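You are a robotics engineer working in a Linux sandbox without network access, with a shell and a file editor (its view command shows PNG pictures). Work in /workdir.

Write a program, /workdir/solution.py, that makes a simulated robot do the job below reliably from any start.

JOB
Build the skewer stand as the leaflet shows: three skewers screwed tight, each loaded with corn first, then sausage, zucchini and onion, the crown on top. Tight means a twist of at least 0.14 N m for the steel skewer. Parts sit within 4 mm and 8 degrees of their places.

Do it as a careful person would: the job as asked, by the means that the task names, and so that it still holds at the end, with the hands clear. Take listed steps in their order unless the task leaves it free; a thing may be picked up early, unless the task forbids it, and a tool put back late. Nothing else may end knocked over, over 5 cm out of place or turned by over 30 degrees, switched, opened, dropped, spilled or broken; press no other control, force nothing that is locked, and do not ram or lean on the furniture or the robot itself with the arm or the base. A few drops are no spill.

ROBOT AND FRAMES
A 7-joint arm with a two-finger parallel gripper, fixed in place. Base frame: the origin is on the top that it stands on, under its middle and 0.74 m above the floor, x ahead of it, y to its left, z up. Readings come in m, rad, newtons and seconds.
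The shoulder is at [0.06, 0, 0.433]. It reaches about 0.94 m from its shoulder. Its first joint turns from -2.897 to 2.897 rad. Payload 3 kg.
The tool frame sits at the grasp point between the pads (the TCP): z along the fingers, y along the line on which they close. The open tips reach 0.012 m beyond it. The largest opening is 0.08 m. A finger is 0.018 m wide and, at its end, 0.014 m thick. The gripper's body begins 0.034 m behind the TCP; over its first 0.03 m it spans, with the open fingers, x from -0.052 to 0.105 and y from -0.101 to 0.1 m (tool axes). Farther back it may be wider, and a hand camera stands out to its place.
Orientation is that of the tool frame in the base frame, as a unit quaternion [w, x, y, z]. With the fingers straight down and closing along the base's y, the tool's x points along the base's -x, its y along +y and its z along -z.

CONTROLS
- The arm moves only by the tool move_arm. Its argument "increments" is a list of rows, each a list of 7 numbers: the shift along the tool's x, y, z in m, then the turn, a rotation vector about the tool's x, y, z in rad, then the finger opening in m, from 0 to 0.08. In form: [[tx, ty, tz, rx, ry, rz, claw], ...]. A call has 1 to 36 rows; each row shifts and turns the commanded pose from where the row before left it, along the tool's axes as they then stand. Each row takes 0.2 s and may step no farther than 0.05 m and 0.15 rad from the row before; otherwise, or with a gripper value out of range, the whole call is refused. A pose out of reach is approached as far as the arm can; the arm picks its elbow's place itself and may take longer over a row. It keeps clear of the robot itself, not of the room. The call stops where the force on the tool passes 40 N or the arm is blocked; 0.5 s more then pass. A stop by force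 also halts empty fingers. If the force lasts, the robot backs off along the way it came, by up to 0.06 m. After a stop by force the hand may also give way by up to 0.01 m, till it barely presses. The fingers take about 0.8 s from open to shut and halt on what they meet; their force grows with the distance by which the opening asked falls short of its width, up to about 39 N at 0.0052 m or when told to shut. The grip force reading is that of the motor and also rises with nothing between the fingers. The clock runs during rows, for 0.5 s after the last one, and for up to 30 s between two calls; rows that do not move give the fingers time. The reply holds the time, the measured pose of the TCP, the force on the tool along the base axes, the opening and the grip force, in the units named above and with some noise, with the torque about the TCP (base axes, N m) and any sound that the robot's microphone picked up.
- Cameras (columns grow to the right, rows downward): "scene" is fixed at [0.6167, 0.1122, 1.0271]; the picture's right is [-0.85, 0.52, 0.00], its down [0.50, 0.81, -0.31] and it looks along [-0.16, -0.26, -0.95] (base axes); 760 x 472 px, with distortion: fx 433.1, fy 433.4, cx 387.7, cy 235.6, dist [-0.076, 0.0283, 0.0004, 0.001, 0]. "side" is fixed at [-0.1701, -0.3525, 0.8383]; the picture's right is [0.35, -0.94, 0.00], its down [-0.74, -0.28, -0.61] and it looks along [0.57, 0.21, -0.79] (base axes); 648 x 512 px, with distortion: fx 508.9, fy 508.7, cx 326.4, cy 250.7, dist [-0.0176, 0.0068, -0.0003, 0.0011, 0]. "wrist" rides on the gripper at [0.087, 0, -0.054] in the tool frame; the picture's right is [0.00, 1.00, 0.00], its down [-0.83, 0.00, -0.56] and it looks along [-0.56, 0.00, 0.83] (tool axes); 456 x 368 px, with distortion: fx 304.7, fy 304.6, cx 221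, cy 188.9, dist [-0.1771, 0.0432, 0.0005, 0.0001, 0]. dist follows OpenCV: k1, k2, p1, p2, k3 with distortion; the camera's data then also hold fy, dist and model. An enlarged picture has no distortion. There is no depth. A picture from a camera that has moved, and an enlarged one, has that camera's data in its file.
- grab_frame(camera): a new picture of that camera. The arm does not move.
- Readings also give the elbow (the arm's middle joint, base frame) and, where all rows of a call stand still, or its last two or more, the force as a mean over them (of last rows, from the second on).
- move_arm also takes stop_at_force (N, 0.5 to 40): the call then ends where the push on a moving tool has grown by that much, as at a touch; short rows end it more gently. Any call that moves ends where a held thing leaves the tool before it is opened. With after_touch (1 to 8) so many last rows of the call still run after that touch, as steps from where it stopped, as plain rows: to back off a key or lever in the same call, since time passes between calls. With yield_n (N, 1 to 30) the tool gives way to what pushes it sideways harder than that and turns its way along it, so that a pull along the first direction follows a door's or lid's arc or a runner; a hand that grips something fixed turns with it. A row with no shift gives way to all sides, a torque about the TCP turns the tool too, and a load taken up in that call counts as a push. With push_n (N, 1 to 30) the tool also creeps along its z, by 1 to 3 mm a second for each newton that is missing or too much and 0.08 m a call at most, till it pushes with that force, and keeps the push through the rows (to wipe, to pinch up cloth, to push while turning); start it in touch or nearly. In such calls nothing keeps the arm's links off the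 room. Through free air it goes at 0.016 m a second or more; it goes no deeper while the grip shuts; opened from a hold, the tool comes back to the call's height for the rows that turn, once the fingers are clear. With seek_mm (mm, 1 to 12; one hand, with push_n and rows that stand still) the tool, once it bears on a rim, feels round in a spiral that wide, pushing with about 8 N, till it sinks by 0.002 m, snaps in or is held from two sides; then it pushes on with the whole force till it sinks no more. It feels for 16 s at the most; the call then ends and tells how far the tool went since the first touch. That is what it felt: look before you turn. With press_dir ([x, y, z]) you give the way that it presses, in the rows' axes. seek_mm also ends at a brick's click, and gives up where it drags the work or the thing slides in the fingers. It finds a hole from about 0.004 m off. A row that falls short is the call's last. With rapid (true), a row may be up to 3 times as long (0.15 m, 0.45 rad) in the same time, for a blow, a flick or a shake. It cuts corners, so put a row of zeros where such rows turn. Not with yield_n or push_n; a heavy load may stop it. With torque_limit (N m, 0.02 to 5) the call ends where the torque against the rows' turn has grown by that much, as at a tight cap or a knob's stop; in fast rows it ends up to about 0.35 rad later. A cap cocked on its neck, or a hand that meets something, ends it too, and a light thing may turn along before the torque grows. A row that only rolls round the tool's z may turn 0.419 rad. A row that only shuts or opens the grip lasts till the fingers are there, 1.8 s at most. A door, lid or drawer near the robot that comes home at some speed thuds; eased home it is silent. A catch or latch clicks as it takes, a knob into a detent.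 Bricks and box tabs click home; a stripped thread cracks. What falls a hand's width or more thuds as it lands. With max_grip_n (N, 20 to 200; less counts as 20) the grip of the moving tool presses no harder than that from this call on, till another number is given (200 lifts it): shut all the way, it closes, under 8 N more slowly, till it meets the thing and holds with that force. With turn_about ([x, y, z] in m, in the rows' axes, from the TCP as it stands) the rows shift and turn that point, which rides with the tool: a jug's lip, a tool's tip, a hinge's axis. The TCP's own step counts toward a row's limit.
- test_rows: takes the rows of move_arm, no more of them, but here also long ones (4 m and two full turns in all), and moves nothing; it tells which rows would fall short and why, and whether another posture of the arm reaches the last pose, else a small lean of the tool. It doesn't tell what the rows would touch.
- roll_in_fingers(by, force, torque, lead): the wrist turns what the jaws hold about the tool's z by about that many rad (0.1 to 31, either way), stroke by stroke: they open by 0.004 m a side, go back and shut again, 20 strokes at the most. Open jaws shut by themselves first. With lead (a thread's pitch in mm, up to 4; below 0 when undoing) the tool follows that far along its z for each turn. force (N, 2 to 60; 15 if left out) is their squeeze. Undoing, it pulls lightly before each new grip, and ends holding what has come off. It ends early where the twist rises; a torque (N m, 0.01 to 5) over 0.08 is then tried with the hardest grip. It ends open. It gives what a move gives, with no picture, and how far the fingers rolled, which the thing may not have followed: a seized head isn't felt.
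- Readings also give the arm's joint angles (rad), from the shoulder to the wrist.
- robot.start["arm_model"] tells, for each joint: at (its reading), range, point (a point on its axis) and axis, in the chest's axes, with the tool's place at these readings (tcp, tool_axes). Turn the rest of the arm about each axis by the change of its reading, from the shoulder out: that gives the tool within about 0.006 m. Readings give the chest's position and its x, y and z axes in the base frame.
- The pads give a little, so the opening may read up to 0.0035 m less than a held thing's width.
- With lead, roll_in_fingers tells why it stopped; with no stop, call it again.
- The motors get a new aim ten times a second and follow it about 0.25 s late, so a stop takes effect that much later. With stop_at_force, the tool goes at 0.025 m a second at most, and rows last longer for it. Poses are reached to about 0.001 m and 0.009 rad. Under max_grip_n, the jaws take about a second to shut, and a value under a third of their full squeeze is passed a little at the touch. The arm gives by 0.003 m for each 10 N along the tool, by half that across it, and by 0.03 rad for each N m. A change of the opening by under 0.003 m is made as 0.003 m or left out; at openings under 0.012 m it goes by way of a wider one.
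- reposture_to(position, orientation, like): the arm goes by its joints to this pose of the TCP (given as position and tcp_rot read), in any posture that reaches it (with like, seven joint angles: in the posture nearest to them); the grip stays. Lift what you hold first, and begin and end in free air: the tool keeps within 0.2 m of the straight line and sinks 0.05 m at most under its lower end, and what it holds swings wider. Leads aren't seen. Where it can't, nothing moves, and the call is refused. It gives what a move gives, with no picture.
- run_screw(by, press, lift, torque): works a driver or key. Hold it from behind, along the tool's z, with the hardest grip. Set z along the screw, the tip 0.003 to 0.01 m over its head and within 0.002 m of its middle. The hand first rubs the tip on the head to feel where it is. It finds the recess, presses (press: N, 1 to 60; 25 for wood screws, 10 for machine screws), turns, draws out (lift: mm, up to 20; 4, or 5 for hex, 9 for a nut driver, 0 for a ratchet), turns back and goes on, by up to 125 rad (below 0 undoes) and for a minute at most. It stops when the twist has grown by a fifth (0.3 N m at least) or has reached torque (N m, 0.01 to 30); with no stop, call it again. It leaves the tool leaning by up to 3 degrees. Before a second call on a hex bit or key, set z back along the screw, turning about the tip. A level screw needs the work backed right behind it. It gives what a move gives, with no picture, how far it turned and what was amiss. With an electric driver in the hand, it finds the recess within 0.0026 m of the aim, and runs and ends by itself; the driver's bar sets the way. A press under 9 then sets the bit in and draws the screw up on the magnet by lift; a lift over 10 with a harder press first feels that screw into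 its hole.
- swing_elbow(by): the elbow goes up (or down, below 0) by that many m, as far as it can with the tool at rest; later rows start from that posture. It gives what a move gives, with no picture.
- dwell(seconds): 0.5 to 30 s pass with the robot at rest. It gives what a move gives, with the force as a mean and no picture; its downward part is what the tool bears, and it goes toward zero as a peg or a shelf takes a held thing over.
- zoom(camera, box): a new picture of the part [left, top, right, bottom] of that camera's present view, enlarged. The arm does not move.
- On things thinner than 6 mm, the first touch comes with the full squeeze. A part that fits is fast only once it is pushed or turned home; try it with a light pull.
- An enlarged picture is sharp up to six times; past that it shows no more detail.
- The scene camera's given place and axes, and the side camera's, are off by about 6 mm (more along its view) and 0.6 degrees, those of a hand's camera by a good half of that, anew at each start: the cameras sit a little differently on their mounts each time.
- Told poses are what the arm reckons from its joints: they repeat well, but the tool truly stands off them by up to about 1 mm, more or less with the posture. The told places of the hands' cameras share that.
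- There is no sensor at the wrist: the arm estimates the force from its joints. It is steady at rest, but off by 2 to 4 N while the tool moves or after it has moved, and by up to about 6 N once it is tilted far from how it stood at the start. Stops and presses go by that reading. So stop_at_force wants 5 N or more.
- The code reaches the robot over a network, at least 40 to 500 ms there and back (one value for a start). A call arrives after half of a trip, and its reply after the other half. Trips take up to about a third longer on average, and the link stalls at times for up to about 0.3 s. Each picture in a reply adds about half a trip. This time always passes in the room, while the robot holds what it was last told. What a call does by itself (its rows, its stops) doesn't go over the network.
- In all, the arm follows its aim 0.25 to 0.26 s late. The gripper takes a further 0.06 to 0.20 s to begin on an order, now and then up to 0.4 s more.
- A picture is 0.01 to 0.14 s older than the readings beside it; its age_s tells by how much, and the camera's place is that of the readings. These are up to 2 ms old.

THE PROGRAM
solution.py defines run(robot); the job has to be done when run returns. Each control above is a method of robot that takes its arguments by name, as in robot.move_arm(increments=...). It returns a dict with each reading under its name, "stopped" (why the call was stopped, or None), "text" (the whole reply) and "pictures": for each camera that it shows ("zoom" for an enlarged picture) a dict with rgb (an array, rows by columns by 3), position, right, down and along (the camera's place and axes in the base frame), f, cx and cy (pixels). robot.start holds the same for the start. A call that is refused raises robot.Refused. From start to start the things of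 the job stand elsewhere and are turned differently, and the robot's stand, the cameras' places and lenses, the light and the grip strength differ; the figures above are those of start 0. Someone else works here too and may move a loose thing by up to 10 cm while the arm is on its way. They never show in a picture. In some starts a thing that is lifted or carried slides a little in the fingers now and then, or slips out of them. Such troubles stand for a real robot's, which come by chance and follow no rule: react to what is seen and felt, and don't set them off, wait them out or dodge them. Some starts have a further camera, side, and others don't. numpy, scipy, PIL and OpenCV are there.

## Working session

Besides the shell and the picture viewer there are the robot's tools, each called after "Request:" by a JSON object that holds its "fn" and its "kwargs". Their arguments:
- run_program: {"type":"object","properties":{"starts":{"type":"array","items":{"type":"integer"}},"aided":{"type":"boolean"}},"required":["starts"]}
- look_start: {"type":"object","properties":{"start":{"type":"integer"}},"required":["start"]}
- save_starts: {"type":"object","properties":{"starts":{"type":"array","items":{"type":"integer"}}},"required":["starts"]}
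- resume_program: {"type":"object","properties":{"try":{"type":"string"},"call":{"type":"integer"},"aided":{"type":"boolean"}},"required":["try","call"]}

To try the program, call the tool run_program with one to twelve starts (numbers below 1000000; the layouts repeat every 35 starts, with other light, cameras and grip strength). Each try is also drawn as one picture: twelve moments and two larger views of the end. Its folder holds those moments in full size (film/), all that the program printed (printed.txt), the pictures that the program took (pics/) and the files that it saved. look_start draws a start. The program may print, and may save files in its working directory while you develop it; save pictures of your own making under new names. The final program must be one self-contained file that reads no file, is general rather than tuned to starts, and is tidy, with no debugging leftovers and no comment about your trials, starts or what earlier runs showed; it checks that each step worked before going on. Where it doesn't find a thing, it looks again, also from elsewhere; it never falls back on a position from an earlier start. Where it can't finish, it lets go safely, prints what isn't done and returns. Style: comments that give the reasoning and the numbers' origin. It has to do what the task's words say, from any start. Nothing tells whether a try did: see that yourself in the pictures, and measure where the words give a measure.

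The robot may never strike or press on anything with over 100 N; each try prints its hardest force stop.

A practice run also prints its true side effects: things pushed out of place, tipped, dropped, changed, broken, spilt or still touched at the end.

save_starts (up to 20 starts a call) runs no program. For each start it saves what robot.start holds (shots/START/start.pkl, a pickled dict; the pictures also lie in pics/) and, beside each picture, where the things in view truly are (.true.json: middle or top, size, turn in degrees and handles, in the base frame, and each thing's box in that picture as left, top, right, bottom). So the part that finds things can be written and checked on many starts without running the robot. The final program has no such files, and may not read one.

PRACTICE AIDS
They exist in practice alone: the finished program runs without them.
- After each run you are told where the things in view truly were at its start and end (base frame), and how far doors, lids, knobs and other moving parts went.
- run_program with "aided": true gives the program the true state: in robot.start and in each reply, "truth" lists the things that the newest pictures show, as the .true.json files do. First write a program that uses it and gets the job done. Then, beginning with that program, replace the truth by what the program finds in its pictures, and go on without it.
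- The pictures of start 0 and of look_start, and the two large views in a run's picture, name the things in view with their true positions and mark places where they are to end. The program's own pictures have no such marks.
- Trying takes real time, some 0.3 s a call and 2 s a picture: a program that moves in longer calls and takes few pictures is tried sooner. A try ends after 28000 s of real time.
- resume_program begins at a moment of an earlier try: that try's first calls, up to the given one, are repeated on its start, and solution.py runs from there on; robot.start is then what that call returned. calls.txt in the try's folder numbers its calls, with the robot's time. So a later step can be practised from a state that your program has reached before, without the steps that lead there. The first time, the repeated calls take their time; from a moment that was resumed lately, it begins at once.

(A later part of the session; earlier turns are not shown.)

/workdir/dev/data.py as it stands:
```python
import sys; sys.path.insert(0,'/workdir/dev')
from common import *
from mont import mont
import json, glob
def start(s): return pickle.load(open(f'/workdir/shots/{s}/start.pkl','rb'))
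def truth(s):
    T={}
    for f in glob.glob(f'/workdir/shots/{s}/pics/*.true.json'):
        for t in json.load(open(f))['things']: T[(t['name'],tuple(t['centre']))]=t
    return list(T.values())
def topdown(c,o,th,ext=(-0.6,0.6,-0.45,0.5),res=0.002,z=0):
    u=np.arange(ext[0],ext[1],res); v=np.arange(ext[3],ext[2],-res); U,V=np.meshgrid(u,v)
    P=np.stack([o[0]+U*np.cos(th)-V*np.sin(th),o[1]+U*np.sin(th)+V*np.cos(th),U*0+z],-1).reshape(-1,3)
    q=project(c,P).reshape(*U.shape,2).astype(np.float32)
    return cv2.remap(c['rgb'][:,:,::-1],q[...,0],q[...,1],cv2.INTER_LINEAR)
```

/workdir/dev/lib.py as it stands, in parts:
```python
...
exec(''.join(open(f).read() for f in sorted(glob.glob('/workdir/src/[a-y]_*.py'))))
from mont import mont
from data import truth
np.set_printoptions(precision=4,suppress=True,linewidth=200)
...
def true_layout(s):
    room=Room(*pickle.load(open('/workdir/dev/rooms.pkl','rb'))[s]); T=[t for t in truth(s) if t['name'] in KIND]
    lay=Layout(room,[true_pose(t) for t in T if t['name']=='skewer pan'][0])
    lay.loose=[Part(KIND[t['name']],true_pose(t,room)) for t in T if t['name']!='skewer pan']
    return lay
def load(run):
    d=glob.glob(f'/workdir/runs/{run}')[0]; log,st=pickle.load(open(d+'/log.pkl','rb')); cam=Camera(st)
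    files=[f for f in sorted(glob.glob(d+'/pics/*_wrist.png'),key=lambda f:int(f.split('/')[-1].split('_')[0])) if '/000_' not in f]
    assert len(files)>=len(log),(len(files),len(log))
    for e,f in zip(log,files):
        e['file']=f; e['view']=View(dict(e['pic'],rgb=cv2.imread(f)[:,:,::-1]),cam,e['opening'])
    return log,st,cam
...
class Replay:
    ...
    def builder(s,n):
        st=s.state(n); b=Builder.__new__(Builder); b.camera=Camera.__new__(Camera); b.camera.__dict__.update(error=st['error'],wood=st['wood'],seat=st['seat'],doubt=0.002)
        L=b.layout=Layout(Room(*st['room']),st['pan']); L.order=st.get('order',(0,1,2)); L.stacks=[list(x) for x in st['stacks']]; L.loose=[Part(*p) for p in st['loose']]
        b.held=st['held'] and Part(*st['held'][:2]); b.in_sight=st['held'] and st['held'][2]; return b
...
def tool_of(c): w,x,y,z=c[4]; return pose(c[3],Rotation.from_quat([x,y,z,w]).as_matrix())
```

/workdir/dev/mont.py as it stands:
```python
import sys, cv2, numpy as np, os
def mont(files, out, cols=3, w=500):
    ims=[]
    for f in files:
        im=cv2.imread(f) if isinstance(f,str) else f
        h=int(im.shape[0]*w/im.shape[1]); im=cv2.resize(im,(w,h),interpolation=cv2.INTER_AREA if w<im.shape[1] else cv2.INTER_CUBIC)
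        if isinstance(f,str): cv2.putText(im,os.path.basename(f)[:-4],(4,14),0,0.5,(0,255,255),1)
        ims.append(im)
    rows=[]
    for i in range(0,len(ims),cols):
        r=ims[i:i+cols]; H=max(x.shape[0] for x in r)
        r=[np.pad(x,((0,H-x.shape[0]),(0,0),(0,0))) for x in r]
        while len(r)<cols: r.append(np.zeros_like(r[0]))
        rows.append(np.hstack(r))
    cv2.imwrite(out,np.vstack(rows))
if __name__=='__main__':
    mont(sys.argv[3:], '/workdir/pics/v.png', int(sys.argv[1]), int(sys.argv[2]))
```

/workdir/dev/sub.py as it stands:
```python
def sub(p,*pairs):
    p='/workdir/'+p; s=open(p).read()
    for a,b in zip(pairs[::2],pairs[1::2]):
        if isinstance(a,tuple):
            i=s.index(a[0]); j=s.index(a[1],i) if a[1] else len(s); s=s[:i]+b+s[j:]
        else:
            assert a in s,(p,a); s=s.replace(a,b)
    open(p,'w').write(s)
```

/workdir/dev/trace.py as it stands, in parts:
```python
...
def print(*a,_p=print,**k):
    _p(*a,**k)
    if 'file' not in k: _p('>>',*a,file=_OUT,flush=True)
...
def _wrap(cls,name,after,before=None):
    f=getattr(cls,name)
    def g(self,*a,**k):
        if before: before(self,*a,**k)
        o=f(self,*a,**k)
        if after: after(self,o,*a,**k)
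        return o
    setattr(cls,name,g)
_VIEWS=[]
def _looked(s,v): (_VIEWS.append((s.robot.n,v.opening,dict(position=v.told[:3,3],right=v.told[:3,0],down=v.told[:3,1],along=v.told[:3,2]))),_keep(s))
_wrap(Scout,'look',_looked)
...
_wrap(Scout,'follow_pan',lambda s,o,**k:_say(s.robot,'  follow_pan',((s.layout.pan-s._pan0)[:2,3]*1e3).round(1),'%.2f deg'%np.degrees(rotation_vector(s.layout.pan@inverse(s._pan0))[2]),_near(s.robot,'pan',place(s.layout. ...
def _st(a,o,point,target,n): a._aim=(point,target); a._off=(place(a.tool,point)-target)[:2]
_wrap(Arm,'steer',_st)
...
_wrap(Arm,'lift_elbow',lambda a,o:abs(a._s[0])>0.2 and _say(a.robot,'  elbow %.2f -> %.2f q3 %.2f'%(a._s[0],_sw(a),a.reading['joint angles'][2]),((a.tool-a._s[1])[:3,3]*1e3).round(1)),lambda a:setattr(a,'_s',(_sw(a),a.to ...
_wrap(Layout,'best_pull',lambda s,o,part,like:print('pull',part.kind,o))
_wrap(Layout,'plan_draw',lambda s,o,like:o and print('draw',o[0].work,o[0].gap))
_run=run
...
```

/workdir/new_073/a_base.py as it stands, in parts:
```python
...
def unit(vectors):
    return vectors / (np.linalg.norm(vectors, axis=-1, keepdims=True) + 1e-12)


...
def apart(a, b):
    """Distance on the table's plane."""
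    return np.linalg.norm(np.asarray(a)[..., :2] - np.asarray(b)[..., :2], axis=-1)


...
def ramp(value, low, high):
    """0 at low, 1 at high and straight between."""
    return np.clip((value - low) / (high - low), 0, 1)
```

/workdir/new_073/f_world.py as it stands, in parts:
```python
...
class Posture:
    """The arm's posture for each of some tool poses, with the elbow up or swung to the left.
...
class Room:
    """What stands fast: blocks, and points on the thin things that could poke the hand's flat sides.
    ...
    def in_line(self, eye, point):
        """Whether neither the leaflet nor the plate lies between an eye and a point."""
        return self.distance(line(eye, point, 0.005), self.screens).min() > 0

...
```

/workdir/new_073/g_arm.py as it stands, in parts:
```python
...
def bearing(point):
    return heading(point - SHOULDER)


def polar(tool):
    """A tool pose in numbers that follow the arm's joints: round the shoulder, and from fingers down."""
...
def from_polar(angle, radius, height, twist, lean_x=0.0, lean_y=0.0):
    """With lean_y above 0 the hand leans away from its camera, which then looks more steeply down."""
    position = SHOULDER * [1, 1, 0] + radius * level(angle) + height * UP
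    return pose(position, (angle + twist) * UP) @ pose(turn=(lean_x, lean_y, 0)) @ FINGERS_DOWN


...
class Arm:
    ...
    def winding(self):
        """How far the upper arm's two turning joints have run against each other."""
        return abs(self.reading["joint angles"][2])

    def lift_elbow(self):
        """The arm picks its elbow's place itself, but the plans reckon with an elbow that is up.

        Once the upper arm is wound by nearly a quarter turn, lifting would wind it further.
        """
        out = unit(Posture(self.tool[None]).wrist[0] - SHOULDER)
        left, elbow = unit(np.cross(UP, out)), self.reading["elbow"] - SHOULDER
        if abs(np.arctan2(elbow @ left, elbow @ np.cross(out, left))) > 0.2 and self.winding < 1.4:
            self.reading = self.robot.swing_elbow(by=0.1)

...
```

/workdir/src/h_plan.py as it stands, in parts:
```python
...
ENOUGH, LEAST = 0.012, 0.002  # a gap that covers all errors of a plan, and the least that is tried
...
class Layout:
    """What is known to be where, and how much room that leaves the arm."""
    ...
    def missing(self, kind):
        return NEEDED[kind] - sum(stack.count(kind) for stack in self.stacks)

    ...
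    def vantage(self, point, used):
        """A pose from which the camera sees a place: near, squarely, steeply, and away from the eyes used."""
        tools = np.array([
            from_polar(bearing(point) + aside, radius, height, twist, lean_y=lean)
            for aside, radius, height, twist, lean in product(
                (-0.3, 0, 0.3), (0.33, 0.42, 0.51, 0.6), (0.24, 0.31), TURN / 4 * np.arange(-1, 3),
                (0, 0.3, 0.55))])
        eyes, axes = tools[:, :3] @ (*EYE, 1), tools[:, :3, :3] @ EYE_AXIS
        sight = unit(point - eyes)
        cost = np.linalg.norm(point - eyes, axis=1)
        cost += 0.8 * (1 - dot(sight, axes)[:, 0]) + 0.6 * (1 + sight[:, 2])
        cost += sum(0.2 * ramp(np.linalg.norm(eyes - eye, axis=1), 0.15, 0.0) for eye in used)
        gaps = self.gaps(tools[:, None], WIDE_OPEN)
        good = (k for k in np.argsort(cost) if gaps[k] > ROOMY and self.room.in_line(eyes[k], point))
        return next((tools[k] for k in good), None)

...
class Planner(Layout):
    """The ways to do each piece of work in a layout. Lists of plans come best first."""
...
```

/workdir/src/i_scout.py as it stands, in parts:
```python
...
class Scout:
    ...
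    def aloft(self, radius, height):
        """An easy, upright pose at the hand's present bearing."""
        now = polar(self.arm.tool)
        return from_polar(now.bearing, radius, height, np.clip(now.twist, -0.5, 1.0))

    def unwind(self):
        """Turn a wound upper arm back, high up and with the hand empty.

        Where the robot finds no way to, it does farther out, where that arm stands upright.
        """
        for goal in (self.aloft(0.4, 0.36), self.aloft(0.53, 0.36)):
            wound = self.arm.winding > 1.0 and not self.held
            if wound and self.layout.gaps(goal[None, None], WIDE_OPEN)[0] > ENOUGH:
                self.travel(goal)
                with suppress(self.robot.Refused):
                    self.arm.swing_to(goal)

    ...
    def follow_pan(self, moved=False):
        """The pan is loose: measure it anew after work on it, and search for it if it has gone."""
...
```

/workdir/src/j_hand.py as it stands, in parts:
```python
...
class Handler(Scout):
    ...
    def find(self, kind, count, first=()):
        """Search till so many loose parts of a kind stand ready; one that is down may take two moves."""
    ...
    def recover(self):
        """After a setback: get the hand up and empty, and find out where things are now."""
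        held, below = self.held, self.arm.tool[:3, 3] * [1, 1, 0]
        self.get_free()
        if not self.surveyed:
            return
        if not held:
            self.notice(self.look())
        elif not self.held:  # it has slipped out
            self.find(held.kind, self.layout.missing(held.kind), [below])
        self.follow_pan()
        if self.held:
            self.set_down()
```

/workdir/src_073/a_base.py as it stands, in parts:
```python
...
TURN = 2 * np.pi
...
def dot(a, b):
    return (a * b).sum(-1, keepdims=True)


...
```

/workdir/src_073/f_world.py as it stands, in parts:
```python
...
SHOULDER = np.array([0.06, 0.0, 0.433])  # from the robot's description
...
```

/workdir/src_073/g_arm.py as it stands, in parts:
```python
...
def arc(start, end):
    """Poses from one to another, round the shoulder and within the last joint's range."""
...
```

```bash
cd /workdir; python3 - <<'E'
import sys; sys.path.insert(0,'dev')
from sub import sub
frames='''_ri=Room.__init__
def _rinit(s,corner,leaflet,board): _ri(s,corner,leaflet,board); s.frames=(leaflet,board)
Room.__init__=_rinit
'''
sub('dev/lib.py','from mont import mont\n',frames+'from mont import mont\n','lay=Layout(room','lay=Planner(room','b.layout=Layout(','b.layout=Planner(')
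sub('dev/trace.py','_VIEWS=[]\n','_VIEWS=[]\n'+frames,'def _st(a,o,point,target,n)','def _st(a,o,point,target)',"_wrap(Layout,'best_pull'","_wrap(Planner,'best_pull'","_wrap(Layout,'plan_draw'","_wrap(Planner,'plan_draw'")
E
cat > dev/t141.py <<'E'
from lib import *
n=0
for d in sorted(glob.glob('/workdir/runs/0[67]*_start*')):
    try: S,V,C=pickle.load(open(d+'/states.pkl','rb'))
    except Exception as e: continue
    C=[c for c in C if c[5] is not None]
    for a,b in zip(C,C[1:]):
        if abs(b[5][4])>2.2 and abs(a[5][4])<=2.2:
            A,B=tool_of(a),tool_of(b); bend=Posture(np.array([A,B])).wrist_bend; mid=Posture(np.array(arc(A,B))).wrist_bend
            pa,pb=polar(A),polar(B)
            print(d[-12:],b[0],'bend',bend.round(2),'mid %.2f'%mid.min(),'q5 %.1f %.1f q6 %.2f %.2f'%(a[5][4],b[5][4],a[5][5],b[5][5]),'tw %.1f %.1f lean %.2f %.2f r %.2f z %.2f'%(pa.twist,pb.twist,pa.lean_y,pb.lean_y,pb.radius,pb.height),'o',b[8])
E
cd dev; python3 t141.py | cut -c1-150 | tail -70
```

```text
069_start116 111 bend [ 0.55 -0.3 ] mid -0.30 q5 -0.4 -2.4 q6 0.52 -0.09 tw 1.6 3.1 lean 0.30 0.55 r 0.51 z 0.24 o 0.0794
069_start116 123 bend [ 0.7  -0.43] mid -0.43 q5 0.2 -2.5 q6 0.71 0.04 tw 0.0 3.1 lean 0.00 0.55 r 0.42 z 0.24 o 0.0794
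069_start116 162 bend [ 0.56 -0.43] mid -0.43 q5 0.7 -2.9 q6 0.61 -0.01 tw -1.6 3.1 lean 0.30 0.55 r 0.42 z 0.24 o 0.0794
069_start116 247 bend [ 0.69 -0.43] mid -0.43 q5 0.3 -2.6 q6 0.72 0.02 tw -1.6 3.1 lean -0.00 0.55 r 0.42 z 0.24 o 0.0794
069_start117 330 bend [-0.31 -0.3 ] mid -0.30 q5 -2.1 -2.4 q6 -0.02 -0.10 tw 3.1 3.1 lean 0.55 0.55 r 0.51 z 0.24 o 0.0798
069_start117 452 bend [ 0.82 -0.29] mid -0.33 q5 -0.0 -2.4 q6 0.82 -0.09 tw -0.0 3.1 lean 0.30 0.54 r 0.51 z 0.24 o 0.0801
069_start118 427 bend [ 0.11 -0.3 ] mid -0.30 q5 -0.6 -2.2 q6 0.16 -0.06 tw 3.1 3.1 lean 0.30 0.55 r 0.51 z 0.24 o 0.0797
069_start119 163 bend [ 1.11 -0.43] mid -0.46 q5 0.0 -2.4 q6 1.11 0.08 tw -0.0 3.1 lean 0.55 0.55 r 0.42 z 0.24 o 0.0797
069_start119 263 bend [ 0.55 -0.43] mid -0.43 q5 0.6 -2.2 q6 0.56 0.17 tw -1.6 3.1 lean 0.30 0.55 r 0.42 z 0.24 o 0.0797
069_start119 311 bend [ 1.2 -0.3] mid -0.39 q5 0.1 -2.5 q6 1.20 -0.10 tw -0.0 3.1 lean 0.55 0.55 r 0.51 z 0.24 o 0.0797
069_start119 462 bend [ 1.2  -0.43] mid -0.44 q5 0.1 -2.9 q6 1.20 -0.01 tw -0.0 3.1 lean 0.55 0.55 r 0.42 z 0.24 o 0.0801
069_start119 628 bend [ 1.2  -0.31] mid -0.40 q5 -0.1 -2.2 q6 1.21 -0.04 tw 0.0 3.1 lean 0.55 0.56 r 0.51 z 0.24 o 0.0801
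069_start119 678 bend [ 1.02 -0.31] mid -0.35 q5 0.8 -2.4 q6 1.09 -0.09 tw -1.6 3.1 lean 0.55 0.55 r 0.51 z 0.24 o 0.0801
069_start119 728 bend [ 1.2  -0.43] mid -0.44 q5 0.1 -2.8 q6 1.21 -0.01 tw -0.0 3.1 lean 0.55 0.55 r 0.42 z 0.24 o 0.0801
069_start119 884 bend [ 1.19 -0.29] mid -0.38 q5 0.1 -2.5 q6 1.20 -0.11 tw 0.0 3.1 lean 0.55 0.55 r 0.51 z 0.24 o 0.0801
069_start119 1242 bend [ 1.2  -0.43] mid -0.44 q5 0.1 -2.9 q6 1.21 -0.01 tw 0.0 3.1 lean 0.56 0.55 r 0.42 z 0.24 o 0.0801
069_start119 1407 bend [ 1.19 -0.3 ] mid -0.39 q5 0.2 -2.6 q6 1.21 -0.10 tw 0.0 3.1 lean 0.55 0.55 r 0.51 z 0.24 o 0.0801
069_start119 1436 bend [ 0.48 -0.43] mid -0.43 q5 -0.0 -2.8 q6 0.48 -0.01 tw -0.0 3.1 lean -0.00 0.55 r 0.42 z 0.24 o 0.0801
070_start124 171 bend [ 0.61 -0.42] mid -0.42 q5 -0.0 -2.8 q6 0.60 -0.02 tw 0.3 3.1 lean 0.13 0.55 r 0.42 z 0.24 o 0.0799
070_start124 180 bend [ 0.85 -0.43] mid -0.43 q5 0.2 -2.9 q6 0.86 -0.01 tw 0.0 3.1 lean 0.00 0.55 r 0.42 z 0.24 o 0.0799
070_start124 200 bend [ 0.48 -0.42] mid -0.42 q5 -0.0 -2.8 q6 0.48 -0.02 tw 0.0 3.1 lean -0.00 0.55 r 0.42 z 0.24 o 0.0797
070_start124 327 bend [ 0.85 -0.42] mid -0.42 q5 0.2 -2.7 q6 0.86 0.00 tw 1.0 3.1 lean 0.00 0.55 r 0.42 z 0.24 o 0.0799
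070_start124 334 bend [ 0.85 -0.43] mid -0.43 q5 0.2 -2.9 q6 0.86 -0.01 tw 0.0 3.1 lean 0.00 0.55 r 0.42 z 0.24 o 0.0799
070_start124 389 bend [ 0.37 -0.42] mid -0.42 q5 -0.6 -2.8 q6 0.41 -0.01 tw 1.9 3.1 lean 0.14 0.55 r 0.42 z 0.24 o 0.0796
070_start124 398 bend [ 0.85 -0.42] mid -0.42 q5 0.2 -2.8 q6 0.86 -0.02 tw 0.0 3.1 lean -0.00 0.55 r 0.42 z 0.24 o 0.0796
070_start124 435 bend [ 0.68 -0.43] mid -0.43 q5 -0.3 -2.8 q6 0.69 -0.01 tw 2.1 3.1 lean 0.16 0.55 r 0.42 z 0.24 o 0.0799
070_start125 283 bend [ 0.77 -0.42] mid -0.42 q5 -0.1 -2.9 q6 0.77 -0.02 tw 1.8 3.1 lean 0.01 0.55 r 0.42 z 0.24 o 0.0798
070_start125 327 bend [ 0.92 -0.3 ] mid -0.31 q5 -0.8 -2.4 q6 0.99 -0.08 tw 1.6 3.1 lean 0.55 0.55 r 0.51 z 0.24 o 0.0798
070_start125 352 bend [ 0.78 -0.31] mid -0.40 q5 -0.8 -2.6 q6 0.77 -0.10 tw 1.6 3.1 lean 0.55 0.56 r 0.51 z 0.24 o 0.0798
070_start125 405 bend [ 0.99 -0.3 ] mid -0.30 q5 -0.0 -2.3 q6 0.99 -0.08 tw 0.0 3.1 lean 0.30 0.55 r 0.51 z 0.24 o 0.0798
070_start125 420 bend [ 0.78 -0.3 ] mid -0.40 q5 -0.8 -2.5 q6 0.78 -0.10 tw 1.6 3.1 lean 0.55 0.55 r 0.51 z 0.24 o 0.0798
070_start125 468 bend [ 0.99 -0.29] mid -0.29 q5 -0.1 -2.3 q6 1.00 -0.08 tw -0.0 3.1 lean 0.30 0.55 r 0.51 z 0.24 o 0.0798
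070_start125 483 bend [ 0.78 -0.31] mid -0.40 q5 -0.8 -2.6 q6 0.78 -0.10 tw 1.6 3.1 lean 0.55 0.56 r 0.51 z 0.24 o 0.0798
070_start125 529 bend [ 0.98 -0.3 ] mid -0.30 q5 -0.1 -2.4 q6 0.99 -0.08 tw 0.0 3.1 lean 0.29 0.55 r 0.51 z 0.24 o 0.0798
070_start125 538 bend [ 0.77 -0.3 ] mid -0.40 q5 -0.8 -2.5 q6 0.78 -0.10 tw 1.6 3.1 lean 0.55 0.55 r 0.51 z 0.24 o 0.0798
070_start126 151 bend [ 0.37 -0.43] mid -0.43 q5 -0.0 -2.5 q6 0.37 0.03 tw 2.9 3.1 lean -0.00 0.55 r 0.42 z 0.24 o 0.0799
070_start126 156 bend [ 0.85 -0.42] mid -0.42 q5 -0.1 -2.8 q6 0.85 -0.02 tw 1.0 3.1 lean -0.00 0.55 r 0.42 z 0.24 o 0.0799
070_start126 220 bend [ 0.77 -0.44] mid -0.44 q5 0.0 -2.9 q6 0.77 -0.01 tw 1.0 3.1 lean 0.00 0.55 r 0.42 z 0.24 o 0.0796
070_start127 141 bend [ 1.32 -0.42] mid -0.42 q5 0.0 -2.8 q6 1.32 -0.02 tw 0.0 3.1 lean 0.55 0.55 r 0.42 z 0.24 o 0.0797
070_start127 195 bend [ 0.76 -0.43] mid -0.43 q5 0.0 -2.5 q6 0.76 0.03 tw 2.6 3.1 lean 0.00 0.55 r 0.42 z 0.24 o 0.08
071_start128 428 bend [ 0.4  -0.42] mid -0.42 q5 0.0 -2.8 q6 0.40 -0.02 tw 1.4 3.1 lean 0.00 0.55 r 0.42 z 0.24 o 0.0801
071_start128 654 bend [ 0.61 -0.3 ] mid -0.30 q5 0.6 -2.2 q6 0.55 -0.07 tw 1.3 3.1 lean -0.45 0.55 r 0.51 z 0.24 o 0.0801
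071_start128 698 bend [ 0.85 -0.43] mid -0.43 q5 -0.1 -2.9 q6 0.86 -0.01 tw 1.0 3.1 lean -0.00 0.55 r 0.42 z 0.24 o 0.0801
071_start128 857 bend [ 0.57 -0.43] mid -0.43 q5 -0.2 -2.8 q6 0.58 -0.01 tw 1.6 3.1 lean 0.00 0.55 r 0.42 z 0.24 o 0.0801
071_start129 485 bend [ 0.46 -0.43] mid -0.43 q5 -0.2 -2.8 q6 0.46 -0.01 tw 1.5 3.1 lean -0.01 0.55 r 0.42 z 0.24 o 0.08
071_start129 724 bend [-0.43 -0.43] mid -0.43 q5 -2.2 -2.5 q6 0.19 0.04 tw 3.1 3.1 lean 0.55 0.55 r 0.42 z 0.24 o 0.08
071_start129 792 bend [ 1.1 -0.3] mid -0.41 q5 -0.0 -2.2 q6 1.10 -0.05 tw -0.0 3.1 lean 0.55 0.55 r 0.51 z 0.24 o 0.08
071_start131 277 bend [-0.15 -0.44] mid -0.44 q5 -1.3 -2.7 q6 -0.07 0.01 tw 3.1 3.1 lean 0.54 0.55 r 0.42 z 0.24 o 0.0801
071_start131 295 bend [ 0.7 -0.3] mid -0.30 q5 0.0 -2.2 q6 0.70 -0.06 tw -0.0 3.1 lean 0.00 0.55 r 0.51 z 0.24 o 0.0801
071_start131 337 bend [-0.16 -0.43] mid -0.43 q5 -1.4 -2.7 q6 -0.03 0.00 tw 3.1 3.1 lean 0.55 0.55 r 0.42 z 0.24 o 0.0794
071_start131 392 bend [ 0.57 -0.3 ] mid -0.30 q5 -0.2 -2.3 q6 0.58 -0.07 tw 0.0 3.1 lean -0.00 0.55 r 0.51 z 0.24 o 0.0801
071_start131 514 bend [ 0.9  -0.43] mid -0.43 q5 0.1 -2.6 q6 0.84 0.02 tw 2.2 3.1 lean -0.45 0.55 r 0.42 z 0.24 o 0.0798
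071_start131 856 bend [ 0.41 -0.42] mid -0.42 q5 -0.1 -2.8 q6 0.41 -0.01 tw 2.2 3.1 lean 0.00 0.55 r 0.42 z 0.24 o 0.0801
071_start131 964 bend [-0.16 -0.43] mid -0.43 q5 -1.2 -2.8 q6 -0.08 -0.00 tw 3.1 3.1 lean 0.55 0.55 r 0.42 z 0.24 o 0.0798
071_start131 988 bend [ 0.77 -0.34] mid -0.34 q5 0.5 -2.4 q6 0.78 -0.03 tw -1.6 3.1 lean 0.30 0.54 r 0.48 z 0.24 o 0.0798
071_start131 1034 bend [ 1.1  -0.29] mid -0.41 q5 0.0 -2.5 q6 1.10 -0.11 tw 0.0 3.1 lean 0.55 0.54 r 0.51 z 0.24 o 0.0798
071_start131 1091 bend [ 0.56 -0.3 ] mid -0.30 q5 -0.6 -2.3 q6 0.56 -0.07 tw 1.6 3.1 lean 0.31 0.55 r 0.51 z 0.24 o 0.0798
071_start131 1130 bend [-0.15 -0.44] mid -0.44 q5 -1.3 -2.8 q6 -0.05 0.01 tw 3.1 3.1 lean 0.54 0.55 r 0.42 z 0.24 o 0.0798
071_start132 314 bend [ 1.19 -0.3 ] mid -0.39 q5 0.2 -2.4 q6 1.20 -0.09 tw 0.0 3.1 lean 0.55 0.55 r 0.51 z 0.24 o 0.08
071_start132 446 bend [ 1.11 -0.3 ] mid -0.41 q5 0.0 -2.4 q6 1.10 -0.09 tw 0.0 3.1 lean 0.55 0.55 r 0.51 z 0.24 o 0.08
071_start132 490 bend [ 0.44 -0.42] mid -0.42 q5 0.0 -2.9 q6 0.44 -0.02 tw -0.0 3.1 lean -0.00 0.55 r 0.42 z 0.24 o 0.08
071_start133 544 bend [ 1.2  -0.43] mid -0.44 q5 0.0 -2.9 q6 1.20 -0.01 tw -0.0 3.1 lean 0.55 0.55 r 0.42 z 0.24 o 0.0798
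071_start133 668 bend [-0.3  -0.31] mid -0.31 q5 -2.2 -2.2 q6 -0.05 -0.03 tw 3.1 3.1 lean 0.55 0.56 r 0.51 z 0.24 o 0.0795
071_start134 91 bend [-0.42 -0.42] mid -0.42 q5 -2.1 -2.2 q6 0.26 0.13 tw 3.1 3.1 lean 0.55 0.55 r 0.42 z 0.24 o 0.0795
071_start134 97 bend [ 0.85 -0.43] mid -0.43 q5 0.1 -2.7 q6 0.86 0.00 tw 1.0 3.1 lean 0.00 0.55 r 0.42 z 0.24 o 0.0795
071_start134 148 bend [ 1.2  -0.44] mid -0.45 q5 0.1 -2.9 q6 1.20 -0.00 tw -0.0 3.1 lean 0.55 0.56 r 0.42 z 0.24 o 0.08
071_start135 462 bend [ 1.32 -0.42] mid -0.42 q5 -0.1 -2.8 q6 1.32 -0.02 tw -0.0 3.1 lean 0.55 0.55 r 0.42 z 0.24 o 0.08
071_start135 589 bend [ 0.81 -0.42] mid -0.42 q5 -0.0 -2.8 q6 0.80 -0.01 tw 2.7 3.1 lean -0.30 0.55 r 0.42 z 0.24 o 0.0798
073_start148 593 bend [ 0.43 -0.43] mid -0.43 q5 -0.1 -2.9 q6 0.44 -0.01 tw 1.2 3.1 lean -0.01 0.55 r 0.42 z 0.24 o 0.0799
073_start153 204 bend [ 0.39 -0.43] mid -0.43 q5 0.4 -2.9 q6 0.42 -0.01 tw 1.1 3.1 lean 0.00 0.55 r 0.42 z 0.24 o 0.08
```

```bash
cd /workdir/dev; cat > t142.py <<'E'
from lib import *
def vant(self, point, used, least, radii, twists):
    tools = np.array([
        from_polar(bearing(point) + aside, radius, height, twist, lean_y=lean)
        for aside, radius, height, twist, lean in product((-0.3, 0, 0.3), radii, (0.24, 0.31), twists,(0, 0.3, 0.55))])
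    tools=tools[Posture(tools).wrist_bend>least]
    eyes, axes = tools[:, :3] @ (*EYE, 1), tools[:, :3, :3] @ EYE_AXIS
    sight = unit(point - eyes)
    cost = np.linalg.norm(point - eyes, axis=1)
    cost += 0.8 * (1 - dot(sight, axes)[:, 0]) + 0.6 * (1 + sight[:, 2])
    cost += sum(0.2 * ramp(np.linalg.norm(eyes - eye, axis=1), 0.15, 0.0) for eye in used)
    gaps = self.gaps(tools[:, None], WIDE_OPEN)
    k=next((k for k in np.argsort(cost) if gaps[k] > ROOMY and self.room.in_line(eyes[k], point)),None)
    return (None,9) if k is None else (eyes[k],cost[k])
res=[]
for s in range(0,35,3):
    L=true_layout(s)
    for p in L.loose[::2]:
        row=[apart(p.spot,SHOULDER)]
        for least,radii,tw in ((-1,(0.33,0.42,0.51,0.6),TURN/4*np.arange(-1,3)),(0.3,(0.33,0.42,0.51,0.6),TURN/4*np.arange(-1,3)),(0.3,(0.33,0.42,0.51,0.6,0.68),TURN/4*np.arange(-1,3))):
            used=[]
            for k in range(3):
                e,c=vant(L,p.spot,used,least,radii,tw); row.append(c)
                if e is not None: used.append(e)
        res.append(row)
res=np.array(res)
for lo,hi in ((0,0.3),(0.3,0.4),(0.4,0.5),(0.5,0.6),(0.6,1)):
    m=(res[:,0]>lo)&(res[:,0]<=hi)
    if m.any(): print(lo,hi,m.sum(),res[m,1:].mean(0).round(2),res[m,1:].max(0).round(2))
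E
OMP_NUM_THREADS=1 python3 t142.py
```

```text
0 0.3 17 [0.36 0.45 0.47 0.36 0.45 0.47 0.36 0.45 0.47] [0.46 0.56 0.57 0.46 0.56 0.57 0.46 0.56 0.57]
0.3 0.4 13 [0.34 0.38 0.43 0.34 0.38 0.43 0.34 0.38 0.43] [0.34 0.4  0.44 0.34 0.4  0.44 0.34 0.4  0.44]
0.4 0.5 27 [0.33 0.38 0.43 0.33 0.38 0.43 0.33 0.38 0.43] [0.34 0.4  0.47 0.34 0.4  0.46 0.34 0.4  0.46]
0.5 0.6 20 [0.33 0.38 0.44 0.34 0.39 0.44 0.34 0.39 0.44] [0.35 0.44 0.49 0.4  0.47 0.54 0.4  0.47 0.54]
0.6 1 19 [0.37 0.46 0.53 0.42 0.45 0.54 0.37 0.41 0.49] [0.54 0.63 0.68 0.62 0.62 0.7  0.44 0.49 0.56]
```

```bash
cd /workdir; python3 - <<'E'
import sys; sys.path.insert(0,'dev')
from sub import sub
sub('src/h_plan.py',
'''                (-0.3, 0, 0.3), (0.33, 0.42, 0.51, 0.6), (0.24, 0.31), TURN / 4 * np.arange(-1, 3),
                (0, 0.3, 0.55))])
''','''                (-0.3, 0, 0.3), (0.33, 0.42, 0.51, 0.6, 0.68), (0.24, 0.31), TURN / 4 * np.arange(-1, 3),
                (0, 0.3, 0.55))])
        tools = tools[Posture(tools).wrist_bend > 0.3]  # through a straight wrist the forearm may roll over
''')
sub('src/g_arm.py',
'''        """How far the upper arm's two turning joints have run against each other."""
        return abs(self.reading["joint angles"][2])
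''','''        """How far the upper arm has rolled, or the forearm beyond the 1 rad that leaning sideways takes."""
        upper, fore = np.abs(self.reading["joint angles"])[[2, 4]]
        return max(upper, fore - 1.0)
''',
'''        Once the upper arm is wound by nearly a quarter turn, lifting would wind it further.''',
'''        Once the arm is wound by nearly a quarter turn, lifting would wind it further.''')
sub('src/i_scout.py',
'''        """Turn a wound upper arm back, high up and with the hand empty.

        Where the robot finds no way to, it does farther out, where that arm stands upright.
        """
        for goal in (self.aloft(0.4, 0.36), self.aloft(0.53, 0.36)):
            wound = self.arm.winding > 1.0 and not self.held
            if wound and self.layout.gaps(goal[None, None], WIDE_OPEN)[0] > ENOUGH:
''','''        """Turn a wound arm back, so high that it may sink by 0.05 on the way, as its description says.

        Where the robot finds no way to, it does farther out, where the upper arm stands upright.
        """
        height = 0.42 if self.held else 0.36
        for goal in (self.aloft(0.4, height), self.aloft(0.53, height)):
            if self.arm.winding > 1.0 and self.layout.gaps(goal[None, None], WIDE_OPEN)[0] > ENOUGH:
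''')
sub('src/j_hand.py',
'''            self.find(held.kind, self.layout.missing(held.kind), [below])
        self.follow_pan()
''','''            self.find(held.kind, self.layout.missing(held.kind), [below])
        self.unwind()
        self.follow_pan()
''')
E
awk 'length>110{print FILENAME":"FNR": "length}' src/*.py; python3 dev/mk.py dev/trace.py; cp -r src src_074
```

```text
(no output)
```

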